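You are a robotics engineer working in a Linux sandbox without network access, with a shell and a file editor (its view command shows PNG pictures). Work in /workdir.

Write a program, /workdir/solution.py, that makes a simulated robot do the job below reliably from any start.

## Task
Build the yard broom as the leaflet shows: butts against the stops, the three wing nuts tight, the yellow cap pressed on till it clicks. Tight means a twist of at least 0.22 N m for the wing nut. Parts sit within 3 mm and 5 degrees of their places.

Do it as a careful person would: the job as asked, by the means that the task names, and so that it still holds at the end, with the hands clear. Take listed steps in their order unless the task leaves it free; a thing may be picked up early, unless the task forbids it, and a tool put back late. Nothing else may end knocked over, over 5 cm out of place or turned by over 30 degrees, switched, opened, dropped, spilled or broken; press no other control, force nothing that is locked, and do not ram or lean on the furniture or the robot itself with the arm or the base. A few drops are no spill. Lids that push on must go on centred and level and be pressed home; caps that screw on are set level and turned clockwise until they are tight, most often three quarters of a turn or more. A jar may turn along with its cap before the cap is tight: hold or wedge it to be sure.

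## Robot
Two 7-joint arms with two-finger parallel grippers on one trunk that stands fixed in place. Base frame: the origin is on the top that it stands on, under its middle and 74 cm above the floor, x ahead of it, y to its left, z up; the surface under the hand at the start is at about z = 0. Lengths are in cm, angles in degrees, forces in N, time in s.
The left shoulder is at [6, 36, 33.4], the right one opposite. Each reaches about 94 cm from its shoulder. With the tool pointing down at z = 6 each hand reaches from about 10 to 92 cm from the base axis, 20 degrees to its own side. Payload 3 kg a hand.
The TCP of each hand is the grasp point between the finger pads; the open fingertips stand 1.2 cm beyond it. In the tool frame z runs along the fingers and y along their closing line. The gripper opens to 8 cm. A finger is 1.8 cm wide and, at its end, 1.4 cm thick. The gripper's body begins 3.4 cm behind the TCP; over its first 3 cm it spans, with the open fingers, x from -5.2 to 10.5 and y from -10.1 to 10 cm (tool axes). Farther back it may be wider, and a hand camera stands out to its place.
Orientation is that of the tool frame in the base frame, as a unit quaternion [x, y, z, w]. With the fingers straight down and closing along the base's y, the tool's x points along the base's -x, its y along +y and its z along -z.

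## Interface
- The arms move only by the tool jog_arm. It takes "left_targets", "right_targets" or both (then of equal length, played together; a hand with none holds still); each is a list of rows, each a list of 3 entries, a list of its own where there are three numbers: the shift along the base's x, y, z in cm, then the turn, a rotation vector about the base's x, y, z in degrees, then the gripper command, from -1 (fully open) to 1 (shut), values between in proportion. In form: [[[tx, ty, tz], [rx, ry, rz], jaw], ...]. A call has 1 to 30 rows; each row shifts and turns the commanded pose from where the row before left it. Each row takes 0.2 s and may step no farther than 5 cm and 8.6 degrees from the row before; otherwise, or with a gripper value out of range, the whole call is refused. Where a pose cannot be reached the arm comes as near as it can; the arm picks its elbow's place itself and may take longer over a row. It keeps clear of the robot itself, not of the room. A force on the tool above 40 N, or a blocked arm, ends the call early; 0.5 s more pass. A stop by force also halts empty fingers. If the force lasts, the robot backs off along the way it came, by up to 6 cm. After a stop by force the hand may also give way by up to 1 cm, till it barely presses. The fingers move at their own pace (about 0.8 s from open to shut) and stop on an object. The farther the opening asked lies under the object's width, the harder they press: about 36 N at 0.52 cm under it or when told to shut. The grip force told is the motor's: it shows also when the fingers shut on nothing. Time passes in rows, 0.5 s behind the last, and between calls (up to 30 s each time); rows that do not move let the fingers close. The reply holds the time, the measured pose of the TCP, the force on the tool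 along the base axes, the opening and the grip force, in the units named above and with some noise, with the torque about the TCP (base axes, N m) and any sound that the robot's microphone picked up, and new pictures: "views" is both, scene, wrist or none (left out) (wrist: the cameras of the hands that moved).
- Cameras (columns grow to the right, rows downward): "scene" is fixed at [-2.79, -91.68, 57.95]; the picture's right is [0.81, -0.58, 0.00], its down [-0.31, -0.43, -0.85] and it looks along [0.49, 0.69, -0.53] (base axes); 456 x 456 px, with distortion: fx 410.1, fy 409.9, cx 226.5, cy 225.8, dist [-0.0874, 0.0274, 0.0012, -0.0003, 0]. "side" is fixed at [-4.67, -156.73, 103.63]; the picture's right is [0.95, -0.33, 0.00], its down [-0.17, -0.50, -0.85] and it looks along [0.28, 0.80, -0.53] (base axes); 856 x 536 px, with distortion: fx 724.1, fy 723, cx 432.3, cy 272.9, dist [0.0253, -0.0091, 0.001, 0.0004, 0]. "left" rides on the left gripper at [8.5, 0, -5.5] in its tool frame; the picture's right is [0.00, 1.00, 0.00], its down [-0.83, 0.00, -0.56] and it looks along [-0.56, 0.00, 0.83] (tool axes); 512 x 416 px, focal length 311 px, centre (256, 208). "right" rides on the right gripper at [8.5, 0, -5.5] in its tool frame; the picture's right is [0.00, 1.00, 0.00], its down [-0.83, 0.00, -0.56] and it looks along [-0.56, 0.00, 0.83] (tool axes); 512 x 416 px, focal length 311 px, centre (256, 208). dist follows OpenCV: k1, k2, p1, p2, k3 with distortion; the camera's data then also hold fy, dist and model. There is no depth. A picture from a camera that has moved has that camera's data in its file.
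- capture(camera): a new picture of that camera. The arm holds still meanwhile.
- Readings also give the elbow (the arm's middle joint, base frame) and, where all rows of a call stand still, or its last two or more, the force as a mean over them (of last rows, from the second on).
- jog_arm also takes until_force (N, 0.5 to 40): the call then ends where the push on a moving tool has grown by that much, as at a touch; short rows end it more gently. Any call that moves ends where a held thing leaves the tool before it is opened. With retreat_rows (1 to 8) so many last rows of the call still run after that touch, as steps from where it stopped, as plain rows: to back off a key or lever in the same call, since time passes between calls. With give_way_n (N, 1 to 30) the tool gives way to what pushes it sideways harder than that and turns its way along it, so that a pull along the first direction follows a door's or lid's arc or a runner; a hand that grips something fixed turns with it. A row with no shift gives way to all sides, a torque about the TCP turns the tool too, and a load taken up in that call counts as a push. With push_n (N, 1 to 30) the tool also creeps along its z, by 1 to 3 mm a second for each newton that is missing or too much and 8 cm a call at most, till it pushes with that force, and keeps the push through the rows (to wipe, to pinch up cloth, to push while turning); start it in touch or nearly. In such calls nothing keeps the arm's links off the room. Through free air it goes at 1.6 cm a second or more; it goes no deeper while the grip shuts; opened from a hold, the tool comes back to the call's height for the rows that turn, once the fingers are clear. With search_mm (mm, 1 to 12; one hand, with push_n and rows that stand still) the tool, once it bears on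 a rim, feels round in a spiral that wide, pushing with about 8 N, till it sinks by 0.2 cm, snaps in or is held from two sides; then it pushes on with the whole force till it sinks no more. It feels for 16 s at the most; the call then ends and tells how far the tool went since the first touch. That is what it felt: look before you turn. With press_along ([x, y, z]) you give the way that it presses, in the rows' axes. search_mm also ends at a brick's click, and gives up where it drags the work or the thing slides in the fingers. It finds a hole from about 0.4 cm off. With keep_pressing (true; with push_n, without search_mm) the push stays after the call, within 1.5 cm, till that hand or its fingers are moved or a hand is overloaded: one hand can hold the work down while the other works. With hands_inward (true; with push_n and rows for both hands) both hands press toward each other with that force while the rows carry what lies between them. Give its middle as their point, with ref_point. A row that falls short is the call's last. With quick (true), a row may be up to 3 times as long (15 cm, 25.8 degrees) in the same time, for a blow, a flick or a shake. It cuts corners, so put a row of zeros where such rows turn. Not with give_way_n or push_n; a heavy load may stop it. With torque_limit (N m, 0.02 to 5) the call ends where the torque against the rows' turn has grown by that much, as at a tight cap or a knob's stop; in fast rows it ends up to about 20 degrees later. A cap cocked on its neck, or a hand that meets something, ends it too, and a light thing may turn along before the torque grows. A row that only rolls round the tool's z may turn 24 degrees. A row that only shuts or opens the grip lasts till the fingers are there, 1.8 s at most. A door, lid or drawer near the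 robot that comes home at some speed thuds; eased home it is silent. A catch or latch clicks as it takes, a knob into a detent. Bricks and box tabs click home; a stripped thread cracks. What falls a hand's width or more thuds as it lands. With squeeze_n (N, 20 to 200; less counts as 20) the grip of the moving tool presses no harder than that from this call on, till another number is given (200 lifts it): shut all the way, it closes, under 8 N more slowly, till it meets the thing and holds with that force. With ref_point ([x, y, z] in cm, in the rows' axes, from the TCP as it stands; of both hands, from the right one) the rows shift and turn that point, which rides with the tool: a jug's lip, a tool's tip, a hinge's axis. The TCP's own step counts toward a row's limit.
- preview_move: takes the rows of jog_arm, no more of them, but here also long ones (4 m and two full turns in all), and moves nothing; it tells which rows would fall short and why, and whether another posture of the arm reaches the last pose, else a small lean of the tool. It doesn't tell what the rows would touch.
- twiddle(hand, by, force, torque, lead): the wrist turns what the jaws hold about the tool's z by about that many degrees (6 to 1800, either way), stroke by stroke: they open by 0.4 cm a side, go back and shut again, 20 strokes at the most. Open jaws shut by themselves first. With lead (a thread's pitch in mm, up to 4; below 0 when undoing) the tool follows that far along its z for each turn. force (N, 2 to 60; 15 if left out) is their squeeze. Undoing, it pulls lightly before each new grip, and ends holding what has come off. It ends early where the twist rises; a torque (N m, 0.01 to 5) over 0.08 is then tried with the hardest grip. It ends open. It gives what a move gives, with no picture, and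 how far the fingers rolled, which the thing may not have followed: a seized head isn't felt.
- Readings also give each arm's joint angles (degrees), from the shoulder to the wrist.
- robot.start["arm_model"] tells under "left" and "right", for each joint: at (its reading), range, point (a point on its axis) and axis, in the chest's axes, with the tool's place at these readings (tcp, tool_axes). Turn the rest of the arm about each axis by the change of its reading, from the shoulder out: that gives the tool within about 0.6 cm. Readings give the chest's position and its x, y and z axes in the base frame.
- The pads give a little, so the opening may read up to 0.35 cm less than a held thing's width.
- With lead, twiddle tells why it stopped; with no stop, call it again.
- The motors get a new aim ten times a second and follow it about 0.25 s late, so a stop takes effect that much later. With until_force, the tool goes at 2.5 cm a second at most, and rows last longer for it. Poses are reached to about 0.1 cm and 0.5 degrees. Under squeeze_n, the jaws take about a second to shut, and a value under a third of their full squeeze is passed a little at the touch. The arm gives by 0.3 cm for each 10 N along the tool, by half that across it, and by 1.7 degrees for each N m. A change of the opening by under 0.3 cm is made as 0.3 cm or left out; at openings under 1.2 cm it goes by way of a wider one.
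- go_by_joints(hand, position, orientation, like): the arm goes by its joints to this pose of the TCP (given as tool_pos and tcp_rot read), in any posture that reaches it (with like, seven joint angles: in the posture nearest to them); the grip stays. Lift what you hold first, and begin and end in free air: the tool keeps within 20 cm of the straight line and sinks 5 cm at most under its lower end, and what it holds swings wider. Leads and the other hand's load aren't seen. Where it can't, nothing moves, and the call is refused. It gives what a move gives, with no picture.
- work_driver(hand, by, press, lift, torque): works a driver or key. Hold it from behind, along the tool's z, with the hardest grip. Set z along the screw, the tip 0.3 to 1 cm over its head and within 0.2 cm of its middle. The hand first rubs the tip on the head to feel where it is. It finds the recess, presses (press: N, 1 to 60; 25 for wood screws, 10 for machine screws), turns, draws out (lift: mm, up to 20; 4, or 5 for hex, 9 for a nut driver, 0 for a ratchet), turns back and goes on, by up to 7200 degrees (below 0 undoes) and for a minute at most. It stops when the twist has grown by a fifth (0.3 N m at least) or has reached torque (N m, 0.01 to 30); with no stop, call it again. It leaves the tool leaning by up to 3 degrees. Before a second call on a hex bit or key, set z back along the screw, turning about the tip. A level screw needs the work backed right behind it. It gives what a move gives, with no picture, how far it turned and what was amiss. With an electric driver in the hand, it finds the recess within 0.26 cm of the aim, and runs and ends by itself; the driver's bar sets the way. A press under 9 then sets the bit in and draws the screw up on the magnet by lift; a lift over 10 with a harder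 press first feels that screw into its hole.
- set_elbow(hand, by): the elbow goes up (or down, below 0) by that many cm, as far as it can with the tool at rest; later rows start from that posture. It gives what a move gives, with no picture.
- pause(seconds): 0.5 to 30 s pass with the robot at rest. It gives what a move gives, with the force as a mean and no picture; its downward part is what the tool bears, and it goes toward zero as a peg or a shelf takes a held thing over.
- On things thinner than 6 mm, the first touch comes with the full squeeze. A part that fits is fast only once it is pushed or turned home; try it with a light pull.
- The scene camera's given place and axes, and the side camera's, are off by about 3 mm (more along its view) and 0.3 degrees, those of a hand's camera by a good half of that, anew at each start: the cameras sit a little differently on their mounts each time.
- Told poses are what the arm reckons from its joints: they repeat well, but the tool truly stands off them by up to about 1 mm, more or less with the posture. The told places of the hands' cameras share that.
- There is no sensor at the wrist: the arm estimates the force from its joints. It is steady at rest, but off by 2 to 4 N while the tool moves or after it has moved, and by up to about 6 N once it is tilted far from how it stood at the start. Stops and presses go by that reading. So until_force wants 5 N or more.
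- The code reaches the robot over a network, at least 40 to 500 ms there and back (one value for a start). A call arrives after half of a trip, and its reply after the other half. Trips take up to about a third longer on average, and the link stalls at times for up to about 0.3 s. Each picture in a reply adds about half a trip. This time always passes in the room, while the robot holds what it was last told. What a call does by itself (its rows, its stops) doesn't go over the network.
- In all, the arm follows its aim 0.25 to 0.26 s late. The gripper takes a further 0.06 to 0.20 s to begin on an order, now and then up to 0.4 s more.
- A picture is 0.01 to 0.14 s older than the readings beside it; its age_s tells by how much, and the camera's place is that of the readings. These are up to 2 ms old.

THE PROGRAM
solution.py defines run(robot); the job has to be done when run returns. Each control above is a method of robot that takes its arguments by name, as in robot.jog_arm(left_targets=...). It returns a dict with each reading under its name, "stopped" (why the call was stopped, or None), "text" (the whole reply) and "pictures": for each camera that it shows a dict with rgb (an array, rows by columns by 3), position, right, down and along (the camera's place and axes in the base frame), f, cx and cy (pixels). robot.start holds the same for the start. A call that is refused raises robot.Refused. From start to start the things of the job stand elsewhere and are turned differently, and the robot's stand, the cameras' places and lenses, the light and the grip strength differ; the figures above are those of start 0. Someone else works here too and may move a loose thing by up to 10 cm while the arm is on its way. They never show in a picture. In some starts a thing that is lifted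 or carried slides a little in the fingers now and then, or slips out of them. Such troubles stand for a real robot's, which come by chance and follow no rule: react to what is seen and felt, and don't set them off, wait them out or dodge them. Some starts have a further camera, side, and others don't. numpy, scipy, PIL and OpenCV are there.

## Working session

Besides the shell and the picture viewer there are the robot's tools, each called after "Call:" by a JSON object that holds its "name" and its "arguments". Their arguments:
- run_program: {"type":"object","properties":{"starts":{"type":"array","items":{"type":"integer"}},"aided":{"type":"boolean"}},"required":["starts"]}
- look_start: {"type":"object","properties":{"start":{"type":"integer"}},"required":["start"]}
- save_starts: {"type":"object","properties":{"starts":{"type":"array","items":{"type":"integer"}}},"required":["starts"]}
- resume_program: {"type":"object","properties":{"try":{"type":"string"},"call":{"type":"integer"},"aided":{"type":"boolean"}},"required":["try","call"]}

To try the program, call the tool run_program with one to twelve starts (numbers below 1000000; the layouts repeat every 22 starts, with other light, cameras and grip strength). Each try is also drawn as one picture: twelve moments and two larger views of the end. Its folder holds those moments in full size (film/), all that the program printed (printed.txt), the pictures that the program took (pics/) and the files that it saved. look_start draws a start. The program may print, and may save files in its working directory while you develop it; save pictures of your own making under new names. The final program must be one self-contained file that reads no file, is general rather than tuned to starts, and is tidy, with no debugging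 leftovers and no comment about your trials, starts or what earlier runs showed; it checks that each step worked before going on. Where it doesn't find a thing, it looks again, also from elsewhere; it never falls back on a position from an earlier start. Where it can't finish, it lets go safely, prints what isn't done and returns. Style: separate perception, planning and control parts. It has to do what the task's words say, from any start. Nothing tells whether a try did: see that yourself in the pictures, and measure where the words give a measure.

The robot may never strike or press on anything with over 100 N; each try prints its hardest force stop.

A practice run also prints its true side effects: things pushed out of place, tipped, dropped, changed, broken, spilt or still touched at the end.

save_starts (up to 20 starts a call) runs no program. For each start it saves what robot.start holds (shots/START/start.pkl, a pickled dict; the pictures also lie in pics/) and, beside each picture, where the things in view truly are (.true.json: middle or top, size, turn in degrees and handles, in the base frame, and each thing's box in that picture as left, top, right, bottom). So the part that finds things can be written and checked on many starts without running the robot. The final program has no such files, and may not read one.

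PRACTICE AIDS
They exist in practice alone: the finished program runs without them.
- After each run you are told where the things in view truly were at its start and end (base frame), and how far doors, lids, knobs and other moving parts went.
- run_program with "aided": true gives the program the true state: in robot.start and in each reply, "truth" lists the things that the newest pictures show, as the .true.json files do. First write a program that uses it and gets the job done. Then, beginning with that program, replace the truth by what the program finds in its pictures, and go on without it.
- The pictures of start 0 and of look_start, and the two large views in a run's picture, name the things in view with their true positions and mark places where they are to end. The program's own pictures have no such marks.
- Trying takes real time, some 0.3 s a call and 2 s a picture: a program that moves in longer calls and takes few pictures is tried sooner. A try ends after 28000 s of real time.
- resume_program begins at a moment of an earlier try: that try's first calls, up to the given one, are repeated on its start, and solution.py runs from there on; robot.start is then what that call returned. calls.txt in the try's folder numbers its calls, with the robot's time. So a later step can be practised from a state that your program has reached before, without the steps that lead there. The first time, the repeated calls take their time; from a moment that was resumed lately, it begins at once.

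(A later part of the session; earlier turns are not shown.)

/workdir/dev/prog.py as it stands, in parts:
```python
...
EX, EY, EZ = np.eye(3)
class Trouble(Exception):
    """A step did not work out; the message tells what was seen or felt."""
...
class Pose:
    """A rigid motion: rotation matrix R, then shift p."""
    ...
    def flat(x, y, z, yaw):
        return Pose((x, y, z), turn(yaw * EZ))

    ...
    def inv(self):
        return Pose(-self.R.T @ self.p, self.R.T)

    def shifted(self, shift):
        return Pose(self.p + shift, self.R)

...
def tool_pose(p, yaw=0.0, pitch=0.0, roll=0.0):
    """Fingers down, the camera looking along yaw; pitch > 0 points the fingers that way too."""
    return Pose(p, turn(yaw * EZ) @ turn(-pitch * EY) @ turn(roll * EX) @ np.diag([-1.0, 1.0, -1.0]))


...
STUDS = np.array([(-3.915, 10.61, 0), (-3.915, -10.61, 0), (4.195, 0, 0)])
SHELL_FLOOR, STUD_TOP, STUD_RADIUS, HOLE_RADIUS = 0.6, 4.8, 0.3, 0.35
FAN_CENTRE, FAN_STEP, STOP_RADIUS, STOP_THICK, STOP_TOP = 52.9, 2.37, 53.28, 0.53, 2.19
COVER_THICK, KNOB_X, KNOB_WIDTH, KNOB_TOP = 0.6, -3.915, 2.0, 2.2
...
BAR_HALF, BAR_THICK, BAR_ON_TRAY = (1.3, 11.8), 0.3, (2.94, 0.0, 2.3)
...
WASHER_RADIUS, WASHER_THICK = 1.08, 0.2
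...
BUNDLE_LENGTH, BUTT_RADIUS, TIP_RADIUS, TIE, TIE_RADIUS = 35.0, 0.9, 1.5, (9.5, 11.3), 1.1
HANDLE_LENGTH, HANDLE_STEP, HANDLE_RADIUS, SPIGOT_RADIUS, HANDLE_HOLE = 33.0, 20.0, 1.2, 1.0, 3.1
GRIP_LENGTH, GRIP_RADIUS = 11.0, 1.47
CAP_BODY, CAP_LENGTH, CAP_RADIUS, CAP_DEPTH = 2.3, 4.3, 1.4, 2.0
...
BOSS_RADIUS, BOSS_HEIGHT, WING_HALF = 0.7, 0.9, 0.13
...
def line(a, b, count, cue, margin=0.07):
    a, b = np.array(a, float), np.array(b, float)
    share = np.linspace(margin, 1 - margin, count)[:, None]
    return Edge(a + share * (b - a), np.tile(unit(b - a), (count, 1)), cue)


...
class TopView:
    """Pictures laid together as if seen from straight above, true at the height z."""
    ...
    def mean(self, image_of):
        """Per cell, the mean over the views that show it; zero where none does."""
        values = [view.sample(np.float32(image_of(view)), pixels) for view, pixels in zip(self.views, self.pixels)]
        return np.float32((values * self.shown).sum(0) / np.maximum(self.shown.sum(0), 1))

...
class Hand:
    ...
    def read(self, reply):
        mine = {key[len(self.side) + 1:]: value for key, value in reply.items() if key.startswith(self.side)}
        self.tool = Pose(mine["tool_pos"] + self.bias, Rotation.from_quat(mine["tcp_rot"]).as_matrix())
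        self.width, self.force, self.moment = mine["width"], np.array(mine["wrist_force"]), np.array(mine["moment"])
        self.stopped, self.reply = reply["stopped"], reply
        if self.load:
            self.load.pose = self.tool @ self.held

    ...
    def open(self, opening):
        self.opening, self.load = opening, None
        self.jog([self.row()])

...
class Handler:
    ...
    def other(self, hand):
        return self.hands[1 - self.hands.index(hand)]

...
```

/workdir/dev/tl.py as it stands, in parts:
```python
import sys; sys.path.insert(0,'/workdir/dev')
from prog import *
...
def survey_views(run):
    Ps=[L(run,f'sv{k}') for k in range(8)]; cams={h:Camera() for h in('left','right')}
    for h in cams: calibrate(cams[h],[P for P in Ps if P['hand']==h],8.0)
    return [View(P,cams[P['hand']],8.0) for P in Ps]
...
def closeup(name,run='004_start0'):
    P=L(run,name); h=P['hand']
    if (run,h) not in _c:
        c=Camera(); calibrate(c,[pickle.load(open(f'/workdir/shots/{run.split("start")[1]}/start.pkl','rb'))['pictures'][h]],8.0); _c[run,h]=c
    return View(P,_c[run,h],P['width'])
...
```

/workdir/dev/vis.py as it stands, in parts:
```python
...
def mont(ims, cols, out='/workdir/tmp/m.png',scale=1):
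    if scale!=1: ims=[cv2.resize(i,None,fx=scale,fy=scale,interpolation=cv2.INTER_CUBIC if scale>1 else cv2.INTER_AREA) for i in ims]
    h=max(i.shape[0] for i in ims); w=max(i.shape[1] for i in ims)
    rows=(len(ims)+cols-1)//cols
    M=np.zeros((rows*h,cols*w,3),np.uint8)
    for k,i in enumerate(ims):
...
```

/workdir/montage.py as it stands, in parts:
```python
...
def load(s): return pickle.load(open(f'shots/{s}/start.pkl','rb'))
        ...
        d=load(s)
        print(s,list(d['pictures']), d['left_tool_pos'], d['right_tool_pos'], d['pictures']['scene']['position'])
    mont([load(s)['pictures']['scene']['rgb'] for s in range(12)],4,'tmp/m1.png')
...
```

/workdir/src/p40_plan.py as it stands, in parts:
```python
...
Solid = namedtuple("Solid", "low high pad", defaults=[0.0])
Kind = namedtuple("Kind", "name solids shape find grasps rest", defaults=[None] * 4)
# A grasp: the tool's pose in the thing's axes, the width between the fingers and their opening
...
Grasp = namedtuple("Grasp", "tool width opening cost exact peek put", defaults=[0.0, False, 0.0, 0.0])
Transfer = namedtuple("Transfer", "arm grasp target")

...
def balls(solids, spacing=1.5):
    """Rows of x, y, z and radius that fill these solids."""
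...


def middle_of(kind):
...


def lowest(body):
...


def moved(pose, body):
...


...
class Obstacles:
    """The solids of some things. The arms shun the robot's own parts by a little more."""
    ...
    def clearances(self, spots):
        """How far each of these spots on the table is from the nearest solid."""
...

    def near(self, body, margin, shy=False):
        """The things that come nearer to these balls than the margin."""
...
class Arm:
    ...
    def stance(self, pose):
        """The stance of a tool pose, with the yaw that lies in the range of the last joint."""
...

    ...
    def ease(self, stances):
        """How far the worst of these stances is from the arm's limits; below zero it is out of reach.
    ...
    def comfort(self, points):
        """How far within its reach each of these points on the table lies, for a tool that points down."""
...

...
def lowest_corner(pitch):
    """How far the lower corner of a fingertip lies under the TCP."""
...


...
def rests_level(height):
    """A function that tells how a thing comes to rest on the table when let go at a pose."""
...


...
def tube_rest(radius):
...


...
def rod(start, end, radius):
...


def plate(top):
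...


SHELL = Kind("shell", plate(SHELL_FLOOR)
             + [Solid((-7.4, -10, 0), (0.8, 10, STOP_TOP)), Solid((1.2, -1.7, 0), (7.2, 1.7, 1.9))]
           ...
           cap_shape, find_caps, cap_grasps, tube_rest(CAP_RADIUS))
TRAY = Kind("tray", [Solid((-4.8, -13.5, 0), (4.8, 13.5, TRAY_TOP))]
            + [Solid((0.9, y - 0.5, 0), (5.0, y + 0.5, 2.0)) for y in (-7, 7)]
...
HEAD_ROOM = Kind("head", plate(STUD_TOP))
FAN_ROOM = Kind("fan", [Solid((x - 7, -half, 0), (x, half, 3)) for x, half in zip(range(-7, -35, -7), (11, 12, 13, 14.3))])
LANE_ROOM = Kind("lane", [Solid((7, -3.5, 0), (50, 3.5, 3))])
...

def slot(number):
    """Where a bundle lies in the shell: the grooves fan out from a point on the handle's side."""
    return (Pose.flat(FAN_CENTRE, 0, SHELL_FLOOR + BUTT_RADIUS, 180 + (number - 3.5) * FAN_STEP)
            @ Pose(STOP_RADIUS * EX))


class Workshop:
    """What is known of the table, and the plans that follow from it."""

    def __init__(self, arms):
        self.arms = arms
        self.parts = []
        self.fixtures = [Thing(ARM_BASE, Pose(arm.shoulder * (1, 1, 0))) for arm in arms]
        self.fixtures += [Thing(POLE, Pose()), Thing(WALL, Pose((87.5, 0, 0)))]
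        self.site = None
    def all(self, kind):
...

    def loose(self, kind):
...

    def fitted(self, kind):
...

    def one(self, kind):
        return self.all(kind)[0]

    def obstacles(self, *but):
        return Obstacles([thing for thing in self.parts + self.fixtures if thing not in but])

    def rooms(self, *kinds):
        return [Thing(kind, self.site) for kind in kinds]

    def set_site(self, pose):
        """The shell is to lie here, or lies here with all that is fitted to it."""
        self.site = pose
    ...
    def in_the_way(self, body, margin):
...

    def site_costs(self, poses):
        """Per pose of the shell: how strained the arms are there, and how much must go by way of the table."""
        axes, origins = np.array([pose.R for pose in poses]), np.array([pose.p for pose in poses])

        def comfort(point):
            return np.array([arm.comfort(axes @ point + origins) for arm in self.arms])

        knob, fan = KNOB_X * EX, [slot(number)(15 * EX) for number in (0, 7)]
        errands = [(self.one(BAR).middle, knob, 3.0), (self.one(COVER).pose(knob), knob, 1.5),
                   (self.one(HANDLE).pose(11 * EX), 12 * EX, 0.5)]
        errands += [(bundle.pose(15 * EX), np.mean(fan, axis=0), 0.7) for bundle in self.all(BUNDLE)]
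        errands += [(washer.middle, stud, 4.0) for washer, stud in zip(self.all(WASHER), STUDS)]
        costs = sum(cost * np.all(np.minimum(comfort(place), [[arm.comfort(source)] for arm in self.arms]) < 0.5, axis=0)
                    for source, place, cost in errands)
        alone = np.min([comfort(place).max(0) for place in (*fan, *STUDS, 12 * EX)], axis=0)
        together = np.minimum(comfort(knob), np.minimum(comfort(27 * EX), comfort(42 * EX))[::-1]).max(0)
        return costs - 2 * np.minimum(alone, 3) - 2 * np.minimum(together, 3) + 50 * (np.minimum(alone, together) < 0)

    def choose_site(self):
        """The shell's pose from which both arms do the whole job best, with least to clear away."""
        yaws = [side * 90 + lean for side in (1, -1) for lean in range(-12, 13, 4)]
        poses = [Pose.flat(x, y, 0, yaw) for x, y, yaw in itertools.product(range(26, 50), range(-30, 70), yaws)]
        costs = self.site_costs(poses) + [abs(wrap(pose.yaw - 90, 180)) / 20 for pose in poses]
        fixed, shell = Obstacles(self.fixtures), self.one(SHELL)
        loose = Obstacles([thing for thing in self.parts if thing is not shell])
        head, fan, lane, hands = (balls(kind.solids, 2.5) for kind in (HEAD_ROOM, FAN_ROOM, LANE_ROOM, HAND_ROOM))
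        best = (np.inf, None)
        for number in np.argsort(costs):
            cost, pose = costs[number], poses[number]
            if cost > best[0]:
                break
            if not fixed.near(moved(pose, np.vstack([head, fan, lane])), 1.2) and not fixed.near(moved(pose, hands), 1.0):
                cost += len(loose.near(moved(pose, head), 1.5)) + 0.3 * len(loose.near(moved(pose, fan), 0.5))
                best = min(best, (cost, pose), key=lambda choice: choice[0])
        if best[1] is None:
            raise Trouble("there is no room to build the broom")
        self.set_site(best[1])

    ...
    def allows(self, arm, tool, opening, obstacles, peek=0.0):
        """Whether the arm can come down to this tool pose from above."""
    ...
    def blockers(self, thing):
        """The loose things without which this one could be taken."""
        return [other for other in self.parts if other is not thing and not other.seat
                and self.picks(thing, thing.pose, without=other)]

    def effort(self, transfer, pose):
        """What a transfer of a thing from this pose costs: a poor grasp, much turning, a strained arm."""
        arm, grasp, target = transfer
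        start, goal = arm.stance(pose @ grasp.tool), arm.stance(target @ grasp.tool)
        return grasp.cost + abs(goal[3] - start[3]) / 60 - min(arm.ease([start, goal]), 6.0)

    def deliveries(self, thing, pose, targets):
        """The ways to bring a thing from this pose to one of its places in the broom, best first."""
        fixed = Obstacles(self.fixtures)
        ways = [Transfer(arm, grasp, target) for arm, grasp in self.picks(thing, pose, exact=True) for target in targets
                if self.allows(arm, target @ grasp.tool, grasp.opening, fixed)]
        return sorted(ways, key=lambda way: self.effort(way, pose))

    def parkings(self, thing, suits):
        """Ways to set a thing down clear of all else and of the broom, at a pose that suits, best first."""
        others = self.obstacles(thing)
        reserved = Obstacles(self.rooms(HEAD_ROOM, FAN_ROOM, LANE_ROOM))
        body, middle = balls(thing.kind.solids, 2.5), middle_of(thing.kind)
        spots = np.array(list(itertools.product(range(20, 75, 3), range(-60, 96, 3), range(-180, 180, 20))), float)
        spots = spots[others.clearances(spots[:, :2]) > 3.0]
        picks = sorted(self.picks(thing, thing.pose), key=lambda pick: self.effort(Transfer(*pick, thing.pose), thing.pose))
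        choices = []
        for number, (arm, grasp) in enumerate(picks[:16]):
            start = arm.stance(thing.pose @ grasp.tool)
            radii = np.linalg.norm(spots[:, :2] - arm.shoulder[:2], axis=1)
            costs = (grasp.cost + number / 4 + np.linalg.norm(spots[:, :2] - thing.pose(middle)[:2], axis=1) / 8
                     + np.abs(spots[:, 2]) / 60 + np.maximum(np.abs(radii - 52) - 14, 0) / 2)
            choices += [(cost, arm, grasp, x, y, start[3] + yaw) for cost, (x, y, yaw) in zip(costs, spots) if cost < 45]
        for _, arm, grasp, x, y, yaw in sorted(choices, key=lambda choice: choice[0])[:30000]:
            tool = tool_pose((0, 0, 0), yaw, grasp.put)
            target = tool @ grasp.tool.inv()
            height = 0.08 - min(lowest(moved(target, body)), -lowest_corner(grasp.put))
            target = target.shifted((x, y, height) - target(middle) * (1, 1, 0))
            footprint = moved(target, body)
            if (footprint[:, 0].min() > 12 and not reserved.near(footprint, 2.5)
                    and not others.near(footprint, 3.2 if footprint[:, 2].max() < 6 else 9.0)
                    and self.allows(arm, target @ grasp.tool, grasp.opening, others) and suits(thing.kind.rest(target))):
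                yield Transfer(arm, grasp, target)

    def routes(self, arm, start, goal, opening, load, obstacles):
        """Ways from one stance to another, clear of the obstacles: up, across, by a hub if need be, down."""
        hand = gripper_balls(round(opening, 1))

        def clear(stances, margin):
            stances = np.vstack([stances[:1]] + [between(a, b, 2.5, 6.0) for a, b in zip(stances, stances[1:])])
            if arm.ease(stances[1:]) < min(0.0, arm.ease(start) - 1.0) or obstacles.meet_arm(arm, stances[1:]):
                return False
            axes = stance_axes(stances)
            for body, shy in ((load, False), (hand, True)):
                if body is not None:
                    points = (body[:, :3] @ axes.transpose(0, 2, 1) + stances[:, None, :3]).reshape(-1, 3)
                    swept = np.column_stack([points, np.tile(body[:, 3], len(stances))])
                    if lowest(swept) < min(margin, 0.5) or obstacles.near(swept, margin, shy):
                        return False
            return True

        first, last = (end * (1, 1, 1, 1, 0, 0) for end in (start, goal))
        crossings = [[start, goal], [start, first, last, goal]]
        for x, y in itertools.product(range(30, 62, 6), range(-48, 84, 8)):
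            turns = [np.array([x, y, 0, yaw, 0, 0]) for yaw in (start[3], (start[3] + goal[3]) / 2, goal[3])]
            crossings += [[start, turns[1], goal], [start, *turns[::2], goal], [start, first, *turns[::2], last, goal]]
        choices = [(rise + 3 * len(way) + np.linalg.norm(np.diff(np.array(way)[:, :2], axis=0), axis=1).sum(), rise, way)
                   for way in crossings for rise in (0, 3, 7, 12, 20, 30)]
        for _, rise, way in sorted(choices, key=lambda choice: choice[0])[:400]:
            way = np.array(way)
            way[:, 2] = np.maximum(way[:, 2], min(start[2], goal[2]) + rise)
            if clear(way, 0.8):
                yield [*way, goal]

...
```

```bash
cd /workdir && ls shots/6/pics shots/12/pics && python3 - <<'EOF'
import sys; sys.path.insert(0,'/workdir/dev')
from tl import *
import json
ims=[]
for s in range(22):
    st=pickle.load(open(f'/workdir/shots/{s}/start.pkl','rb'))
    print(s,st['left_tool_pos'],st['right_tool_pos'],list(st['pictures']), end=' | ' if s%2==0 else '\n')
for run in ('005_start6','005_start12','005_start2','005_start16'):
    Vs=survey_views(run); top=TopView(Vs,0.5,0.25)
    im=np.dstack([top.mean(lambda v:v.rgb[...,c]) for c in range(3)]); im=np.clip(im*1.3,0,255).astype(np.uint8).copy()
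    o=top.points[0,0]
    for x in range(0,90,10): u=int((x-o[0])/.25); cv2.line(im,(u,0),(u,8),(255,255,0)); cv2.putText(im,str(x),(u,20),0,0.35,(255,255,0))
    for y in range(-80,90,10): v=int((y-o[1])/.25); cv2.line(im,(0,v),(8,v),(255,255,0)); cv2.putText(im,str(y),(10,v),0,0.35,(255,255,0))
    im=im[:330]; ims.append(np.pad(im,((0,330-im.shape[0]),(0,370-im.shape[1]),(0,0))))
mont(ims,4)
EOF
```

```text
shots/12/pics:
000_left.json
000_left.png
000_left.true.json
000_right.json
000_right.png
000_right.true.json
000_scene.json
000_scene.png
000_scene.true.json
000_side.json
000_side.png
000_side.true.json

shots/6/pics:
000_left.json
000_left.png
000_left.true.json
000_right.json
000_right.png
000_right.true.json
000_scene.json
000_scene.png
000_scene.true.json
000_side.json
000_side.png
000_side.true.json
0 [60.19, 10.25, 28.85] [55.89, -31.35, 25.1] ['scene', 'right', 'left', 'side'] | 1 [41.8, 52.61, 31.66] [55.53, 7.05, 31.57] ['scene', 'right', 'left', 'side']
2 [47.22, 43.44, 34.7] [62.8, -5.33, 30.96] ['scene', 'right', 'left', 'side'] | 3 [33.06, 49.61, 31.1] [59.83, 6.21, 25.92] ['scene', 'right', 'left', 'side']
4 [38.79, 37.33, 23.6] [54.58, -2.26, 26.24] ['scene', 'right', 'left', 'side'] | 5 [55.27, 42.5, 31.47] [64.62, -12.52, 31.93] ['scene', 'right', 'left', 'side']
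6 [56.75, 10.37, 28.61] [48.77, -36.01, 29.27] ['scene', 'right', 'left', 'side'] | 7 [64.65, 19.59, 23.74] [53.7, -19.52, 25.15] ['scene', 'right', 'left', 'side']
8 [36.82, 43.05, 29.55] [48.53, 1.47, 25.7] ['scene', 'right', 'left', 'side'] | 9 [37.63, 52.95, 26.44] [62.73, 9.12, 25.11] ['scene', 'right', 'left', 'side']
10 [52.05, 22.68, 32.06] [63.37, -25.1, 32.65] ['scene', 'right', 'left', 'side'] | 11 [53.27, 7.51, 32.5] [55.9, -33.15, 34.43] ['scene', 'right', 'left', 'side']
12 [56.68, 9.01, 28.75] [57.92, -36.38, 28.37] ['scene', 'right', 'left', 'side'] | 13 [41.95, 45.87, 34.66] [54.37, -0.14, 32.77] ['scene', 'right', 'left', 'side']
14 [45.12, 47.8, 34.68] [67.58, -1.53, 24.45] ['scene', 'right', 'left', 'side'] | 15 [53.41, 19.4, 31.89] [57.01, -28.29, 31.42] ['scene', 'right', 'left', 'side']
16 [42.94, 50.8, 34.21] [48.08, 6.59, 25.19] ['scene', 'right', 'left', 'side'] | 17 [34.43, 53.19, 26.18] [55.75, 5.09, 29.47] ['scene', 'right', 'left', 'side']
18 [38.12, 57.76, 28.46] [59.07, 11.26, 29.53] ['scene', 'right', 'left', 'side'] | 19 [41.71, 52.67, 29.85] [55.57, 7.11, 34.26] ['scene', 'right', 'left', 'side']
20 [39.42, 54.35, 31.33] [47.85, 8.11, 27.09] ['scene', 'right', 'left', 'side'] | 21 [40.22, 55.46, 29.81] [55.79, 4.75, 29.79] ['scene', 'right', 'left', 'side']
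```

View /workdir/tmp/m.png

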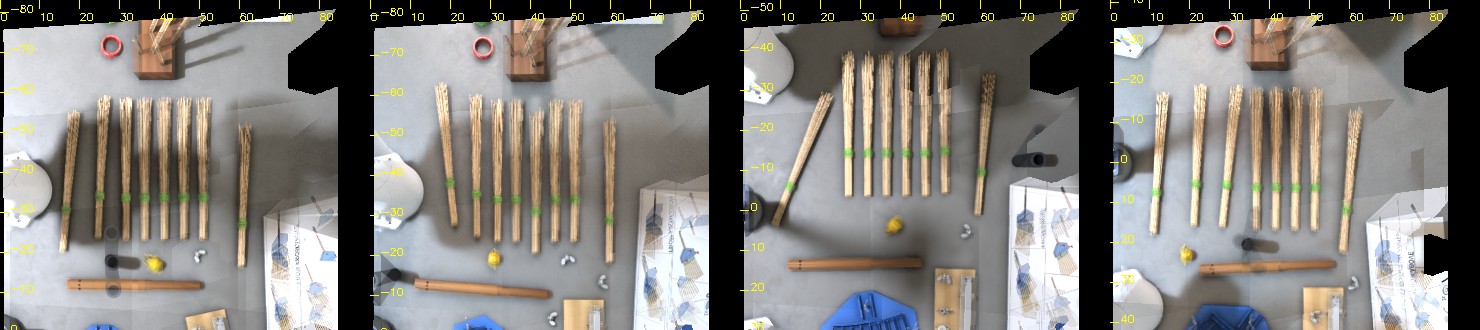

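```bash
cd /workdir && python3 - <<'EOF'
p='src/p40_plan.py'; s=open(p).read()
def rep(a,b,n=1):
    global s
    assert s.count(a)>=1,a
    s=s.replace(a,b)
rep('Kind = namedtuple("Kind", "name solids shape find grasps rest", defaults=[None] * 4)',
    'Kind = namedtuple("Kind", "name solids shape find grasps rest seats", defaults=[None] * 5)')
rep('Transfer = namedtuple("Transfer", "arm grasp target")','Transfer = namedtuple("Transfer", "thing arm grasp target")')
a=s.index('def slot(number)'); b=s.index('class Workshop')
slot=s[a:b]; s=s[:a].rstrip('\n')+'\n\n\n'+s[b:]
a=s.index('SHELL = Kind("shell"'); b=s.index('TRAY = Kind(')
s=s[:a]+slot+'''def on_studs(z):
    return [Pose.flat(*stud[:2], z, yaw) for stud in STUDS for yaw in range(0, 180, 30)]


def on_handle(x):
    return [Pose((STUDS[2][0] - HANDLE_HOLE + x, 0, 1.65))]


SHELL = Kind("shell", plate(SHELL_FLOOR)
             + [Solid((-7.4, -10, 0), (0.8, 10, STOP_TOP)), Solid((1.2, -1.7, 0), (7.2, 1.7, 1.9))]
             + [Solid(stud + STUD_RADIUS * EZ, stud + (STUD_TOP - STUD_RADIUS) * EZ, STUD_RADIUS) for stud in STUDS],
             shell_shape, find_shells, shell_grasps, rests_level(0), [Pose()])
BUNDLE = Kind("bundle", [rod(0, 9.5, BUTT_RADIUS), rod(9, 21, 1.12), rod(20, BUNDLE_LENGTH, 1.4)],
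              bundle_shape, find_bundles, bundle_grasps, bundle_rest, [slot(number) for number in range(8)])
BAR = Kind("clamp bar", [Solid((-1.3, -11.8, -BAR_THICK), (1.3, 11.8, 0))], bar_shape, find_bars, bar_grasps,
           rests_level(BAR_THICK), [Pose.flat(KNOB_X, 0, 2.7, yaw) for yaw in (0, 180)])
HANDLE = Kind("handle", [rod(0, HANDLE_STEP, HANDLE_RADIUS), rod(HANDLE_STEP - 1, HANDLE_LENGTH, SPIGOT_RADIUS)],
              handle_shape, find_handles, handle_grasps, rests_level(HANDLE_RADIUS), on_handle(0))
COVER = Kind("cover", plate(COVER_THICK) + [Solid((KNOB_X - 1, -5.9, 0), (KNOB_X + 1, 5.9, KNOB_TOP))],
             cover_shape, find_covers, cover_grasps, rests_level(0), [Pose(2.8 * EZ)])
WASHER = Kind("washer", [Solid((-0.9, -0.9, -WASHER_THICK), (0.9, 0.9, 0))],
              washer_shape, fit_washer, washer_grasps, rests_level(WASHER_THICK), on_studs(3.6))
NUT = Kind("wing nut", [Solid((-0.6, -0.6, 0), (0.6, 0.6, BOSS_HEIGHT)), Solid((-1.5, 0, 1.0), (1.5, 0, 1.7), 0.2)],
           nut_shape, fit_nut, nut_grasps, nut_rest, on_studs(3.6))
GRIP = Kind("grip", [rod(0, GRIP_LENGTH, GRIP_RADIUS)], grip_shape, find_grips, grip_grasps,
            tube_rest(GRIP_RADIUS), on_handle(HANDLE_STEP))
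CAP = Kind("cap", [Solid((0.7, -0.7, -0.7), (1.6, 0.7, 0.7), 0.7), rod(2.3, CAP_LENGTH, 0.9)],
           cap_shape, find_caps, cap_grasps, tube_rest(CAP_RADIUS), on_handle(HANDLE_LENGTH - CAP_DEPTH))
STOCK = [(SHELL, 1), (BUNDLE, 8), (BAR, 1), (HANDLE, 1), (COVER, 1), (WASHER, 3), (NUT, 3), (GRIP, 1), (CAP, 1)]

'''+s[b:]
rep('''    def one(self, kind):
        return self.all(kind)[0]
''','''    def one(self, kind):
        return self.all(kind)[0]

    def free_seats(self, kind):
        return [seat for seat in kind.seats
                if all(np.linalg.norm((seat.p - thing.seat.p)[:2]) > 1.0 for thing in self.fitted(kind))]

    def pusher(self):
        """The arm on the handle's side of the broom."""
        return self.arms[int(self.site.R[1, 0] < 0)]
''')
rep('''        together = np.minimum(comfort(knob), np.minimum(comfort(27 * EX), comfort(42 * EX))[::-1]).max(0)
''','''        together = np.minimum(comfort(knob)[::-1], np.minimum(comfort(27 * EX), comfort(42 * EX)))
        together = np.where(axes[:, 1, 0] > 0, *together)
''')
rep('''        return costs - 2 * np.minimum(alone, 3) - 2 * np.minimum(together, 3) + 50 * (np.minimum(alone, together) < 0)''',
'''        return costs - 2 * np.minimum(alone, 3) - np.minimum(together, 3) + 50 * (np.minimum(alone, together) < 0)''')
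rep('''                cost += len(loose.near(moved(pose, head), 1.5)) + 0.3 * len(loose.near(moved(pose, fan), 0.5))
''','''                cost += sum(2.5 if thing.kind is BUNDLE else 1.0 for thing in loose.near(moved(pose, head), 1.5))
                cost += 0.3 * len(loose.near(moved(pose, np.vstack([fan, lane])), 0.5))
''')
a=s.index('    def effort(self'); b=s.index('    def routes(self')
s=s[:a]+'''    def effort(self, transfer, pose):
        """What a transfer of a thing from this pose costs: a poor grasp, much turning, a strained arm."""
        _, arm, grasp, target = transfer
        start, goal = arm.stance(pose @ grasp.tool), arm.stance(target @ grasp.tool)
        return grasp.cost + abs(goal[3] - start[3]) / 60 - min(arm.ease([start, goal]), 6.0)

    def deliveries(self, thing, pose, seats=None):
        """The ways to bring a thing from this pose to one of its seats in the broom, best first."""
        fixed, targets = Obstacles(self.fixtures), [self.site @ seat for seat in seats or self.free_seats(thing.kind)]
        arms = [self.pusher()] if thing.kind is GRIP or thing.kind is CAP else self.arms
        ways = [Transfer(thing, arm, grasp, target) for arm, grasp in self.picks(thing, pose, exact=True) if arm in arms
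                for target in targets if self.allows(arm, target @ grasp.tool, grasp.opening, fixed)]
        return sorted(ways, key=lambda way: self.effort(way, pose))

    def next_bundle(self):
        """The seat to fill next, the loose bundles in the order of their claim to it, and what must go first."""
        body = balls(BUNDLE.solids)
        blocked = {seat: self.in_the_way(moved(self.site @ seat, body), 2.0) for seat in self.free_seats(BUNDLE)}
        seat = min(blocked, key=lambda s: len(blocked[s]) - 0.9 * any(thing.kind is BUNDLE for thing in blocked[s]))
        bundles = sorted([thing for thing in blocked[seat] if thing.kind is BUNDLE] or self.loose(BUNDLE),
                         key=lambda bundle: -sum(bundle in things for things in blocked.values()))
        return seat, bundles, [thing for thing in blocked[seat] if thing is not bundles[0]]

    def parkings(self, thing, suits):
        """Ways to set a thing down clear of all else and of the broom, at a pose that suits, best first."""
        others = self.obstacles(thing)
        reserved = Obstacles(self.rooms(HEAD_ROOM, FAN_ROOM, LANE_ROOM))
        body, middle = balls(thing.kind.solids, 2.5), middle_of(thing.kind)
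        spots = np.array(list(itertools.product(range(20, 75, 3), range(-60, 96, 3), range(-180, 180, 20))), float)
        spots = spots[others.clearances(spots) > 3.0]
        picks = sorted(self.picks(thing, thing.pose),
                       key=lambda pick: self.effort(Transfer(thing, *pick, thing.pose), thing.pose))
        choices = []
        for number, (arm, grasp) in enumerate(picks[:16]):
            start = arm.stance(thing.pose @ grasp.tool)
            radii = np.linalg.norm(spots[:, :2] - arm.shoulder[:2], axis=1)
            costs = (grasp.cost + number / 4 + np.linalg.norm(spots[:, :2] - thing.middle[:2], axis=1) / 8
                     + np.abs(spots[:, 2]) / 60 + np.maximum(np.abs(radii - 52) - 14, 0) / 2)
            choices += [(cost, arm, grasp, x, y, start[3] + yaw) for cost, (x, y, yaw) in zip(costs, spots) if cost < 45]
        for _, arm, grasp, x, y, yaw in sorted(choices, key=lambda choice: choice[0])[:30000]:
            target = tool_pose((0, 0, 0), yaw, grasp.put) @ grasp.tool.inv()
            height = 0.08 - min(lowest(moved(target, body)), -lowest_corner(grasp.put))
            target = target.shifted((x, y, height) - target(middle) * (1, 1, 0))
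            footprint = moved(target, body)
            if (footprint[:, 0].min() > 12 and not reserved.near(footprint, 2.5)
                    and not others.near(footprint, 3.2 if footprint[:, 2].max() < 6 else 9.0)
                    and self.allows(arm, target @ grasp.tool, grasp.opening, others) and suits(thing.kind.rest(target))):
                yield Transfer(thing, arm, grasp, target)

    def side_step(self, thing, seats=None):
        """The next move that brings a thing out of the way and nearer to its seat; it may be that of a blocker."""
        for mover in itertools.chain([thing], self.blockers(thing)):
            for suits in (lambda pose: self.deliveries(mover, pose, seats if mover is thing else None),
                          lambda pose: self.picks(mover, pose)):
                for way in self.parkings(mover, suits):
                    return way
        raise Trouble(f"the {thing.kind.name} cannot be moved")

'''+s[b:]
rep('''        return [other for other in self.parts if other is not thing and not other.seat
                and self.picks(thing, thing.pose, without=other)]''','''        return (other for other in self.parts if other is not thing and not other.seat
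                and self.picks(thing, thing.pose, without=other))''')
open(p,'w').write(s)
EOF
sed -n '/^class Workshop/,/def site_costs/p' src/p40_plan.py | head -20
```

```text
class Workshop:
    """What is known of the table, and the plans that follow from it."""

    def __init__(self, arms):
        self.arms = arms
        self.parts = []
        self.fixtures = [Thing(ARM_BASE, Pose(arm.shoulder * (1, 1, 0))) for arm in arms]
        self.fixtures += [Thing(POLE, Pose()), Thing(WALL, Pose((87.5, 0, 0)))]
        self.site = None

    def all(self, kind):
        return [thing for thing in self.parts + self.fixtures if thing.kind is kind]

    def loose(self, kind):
        return [thing for thing in self.all(kind) if not thing.seat]

    def fitted(self, kind):
        return [thing for thing in self.all(kind) if thing.seat]

    def one(self, kind):
```

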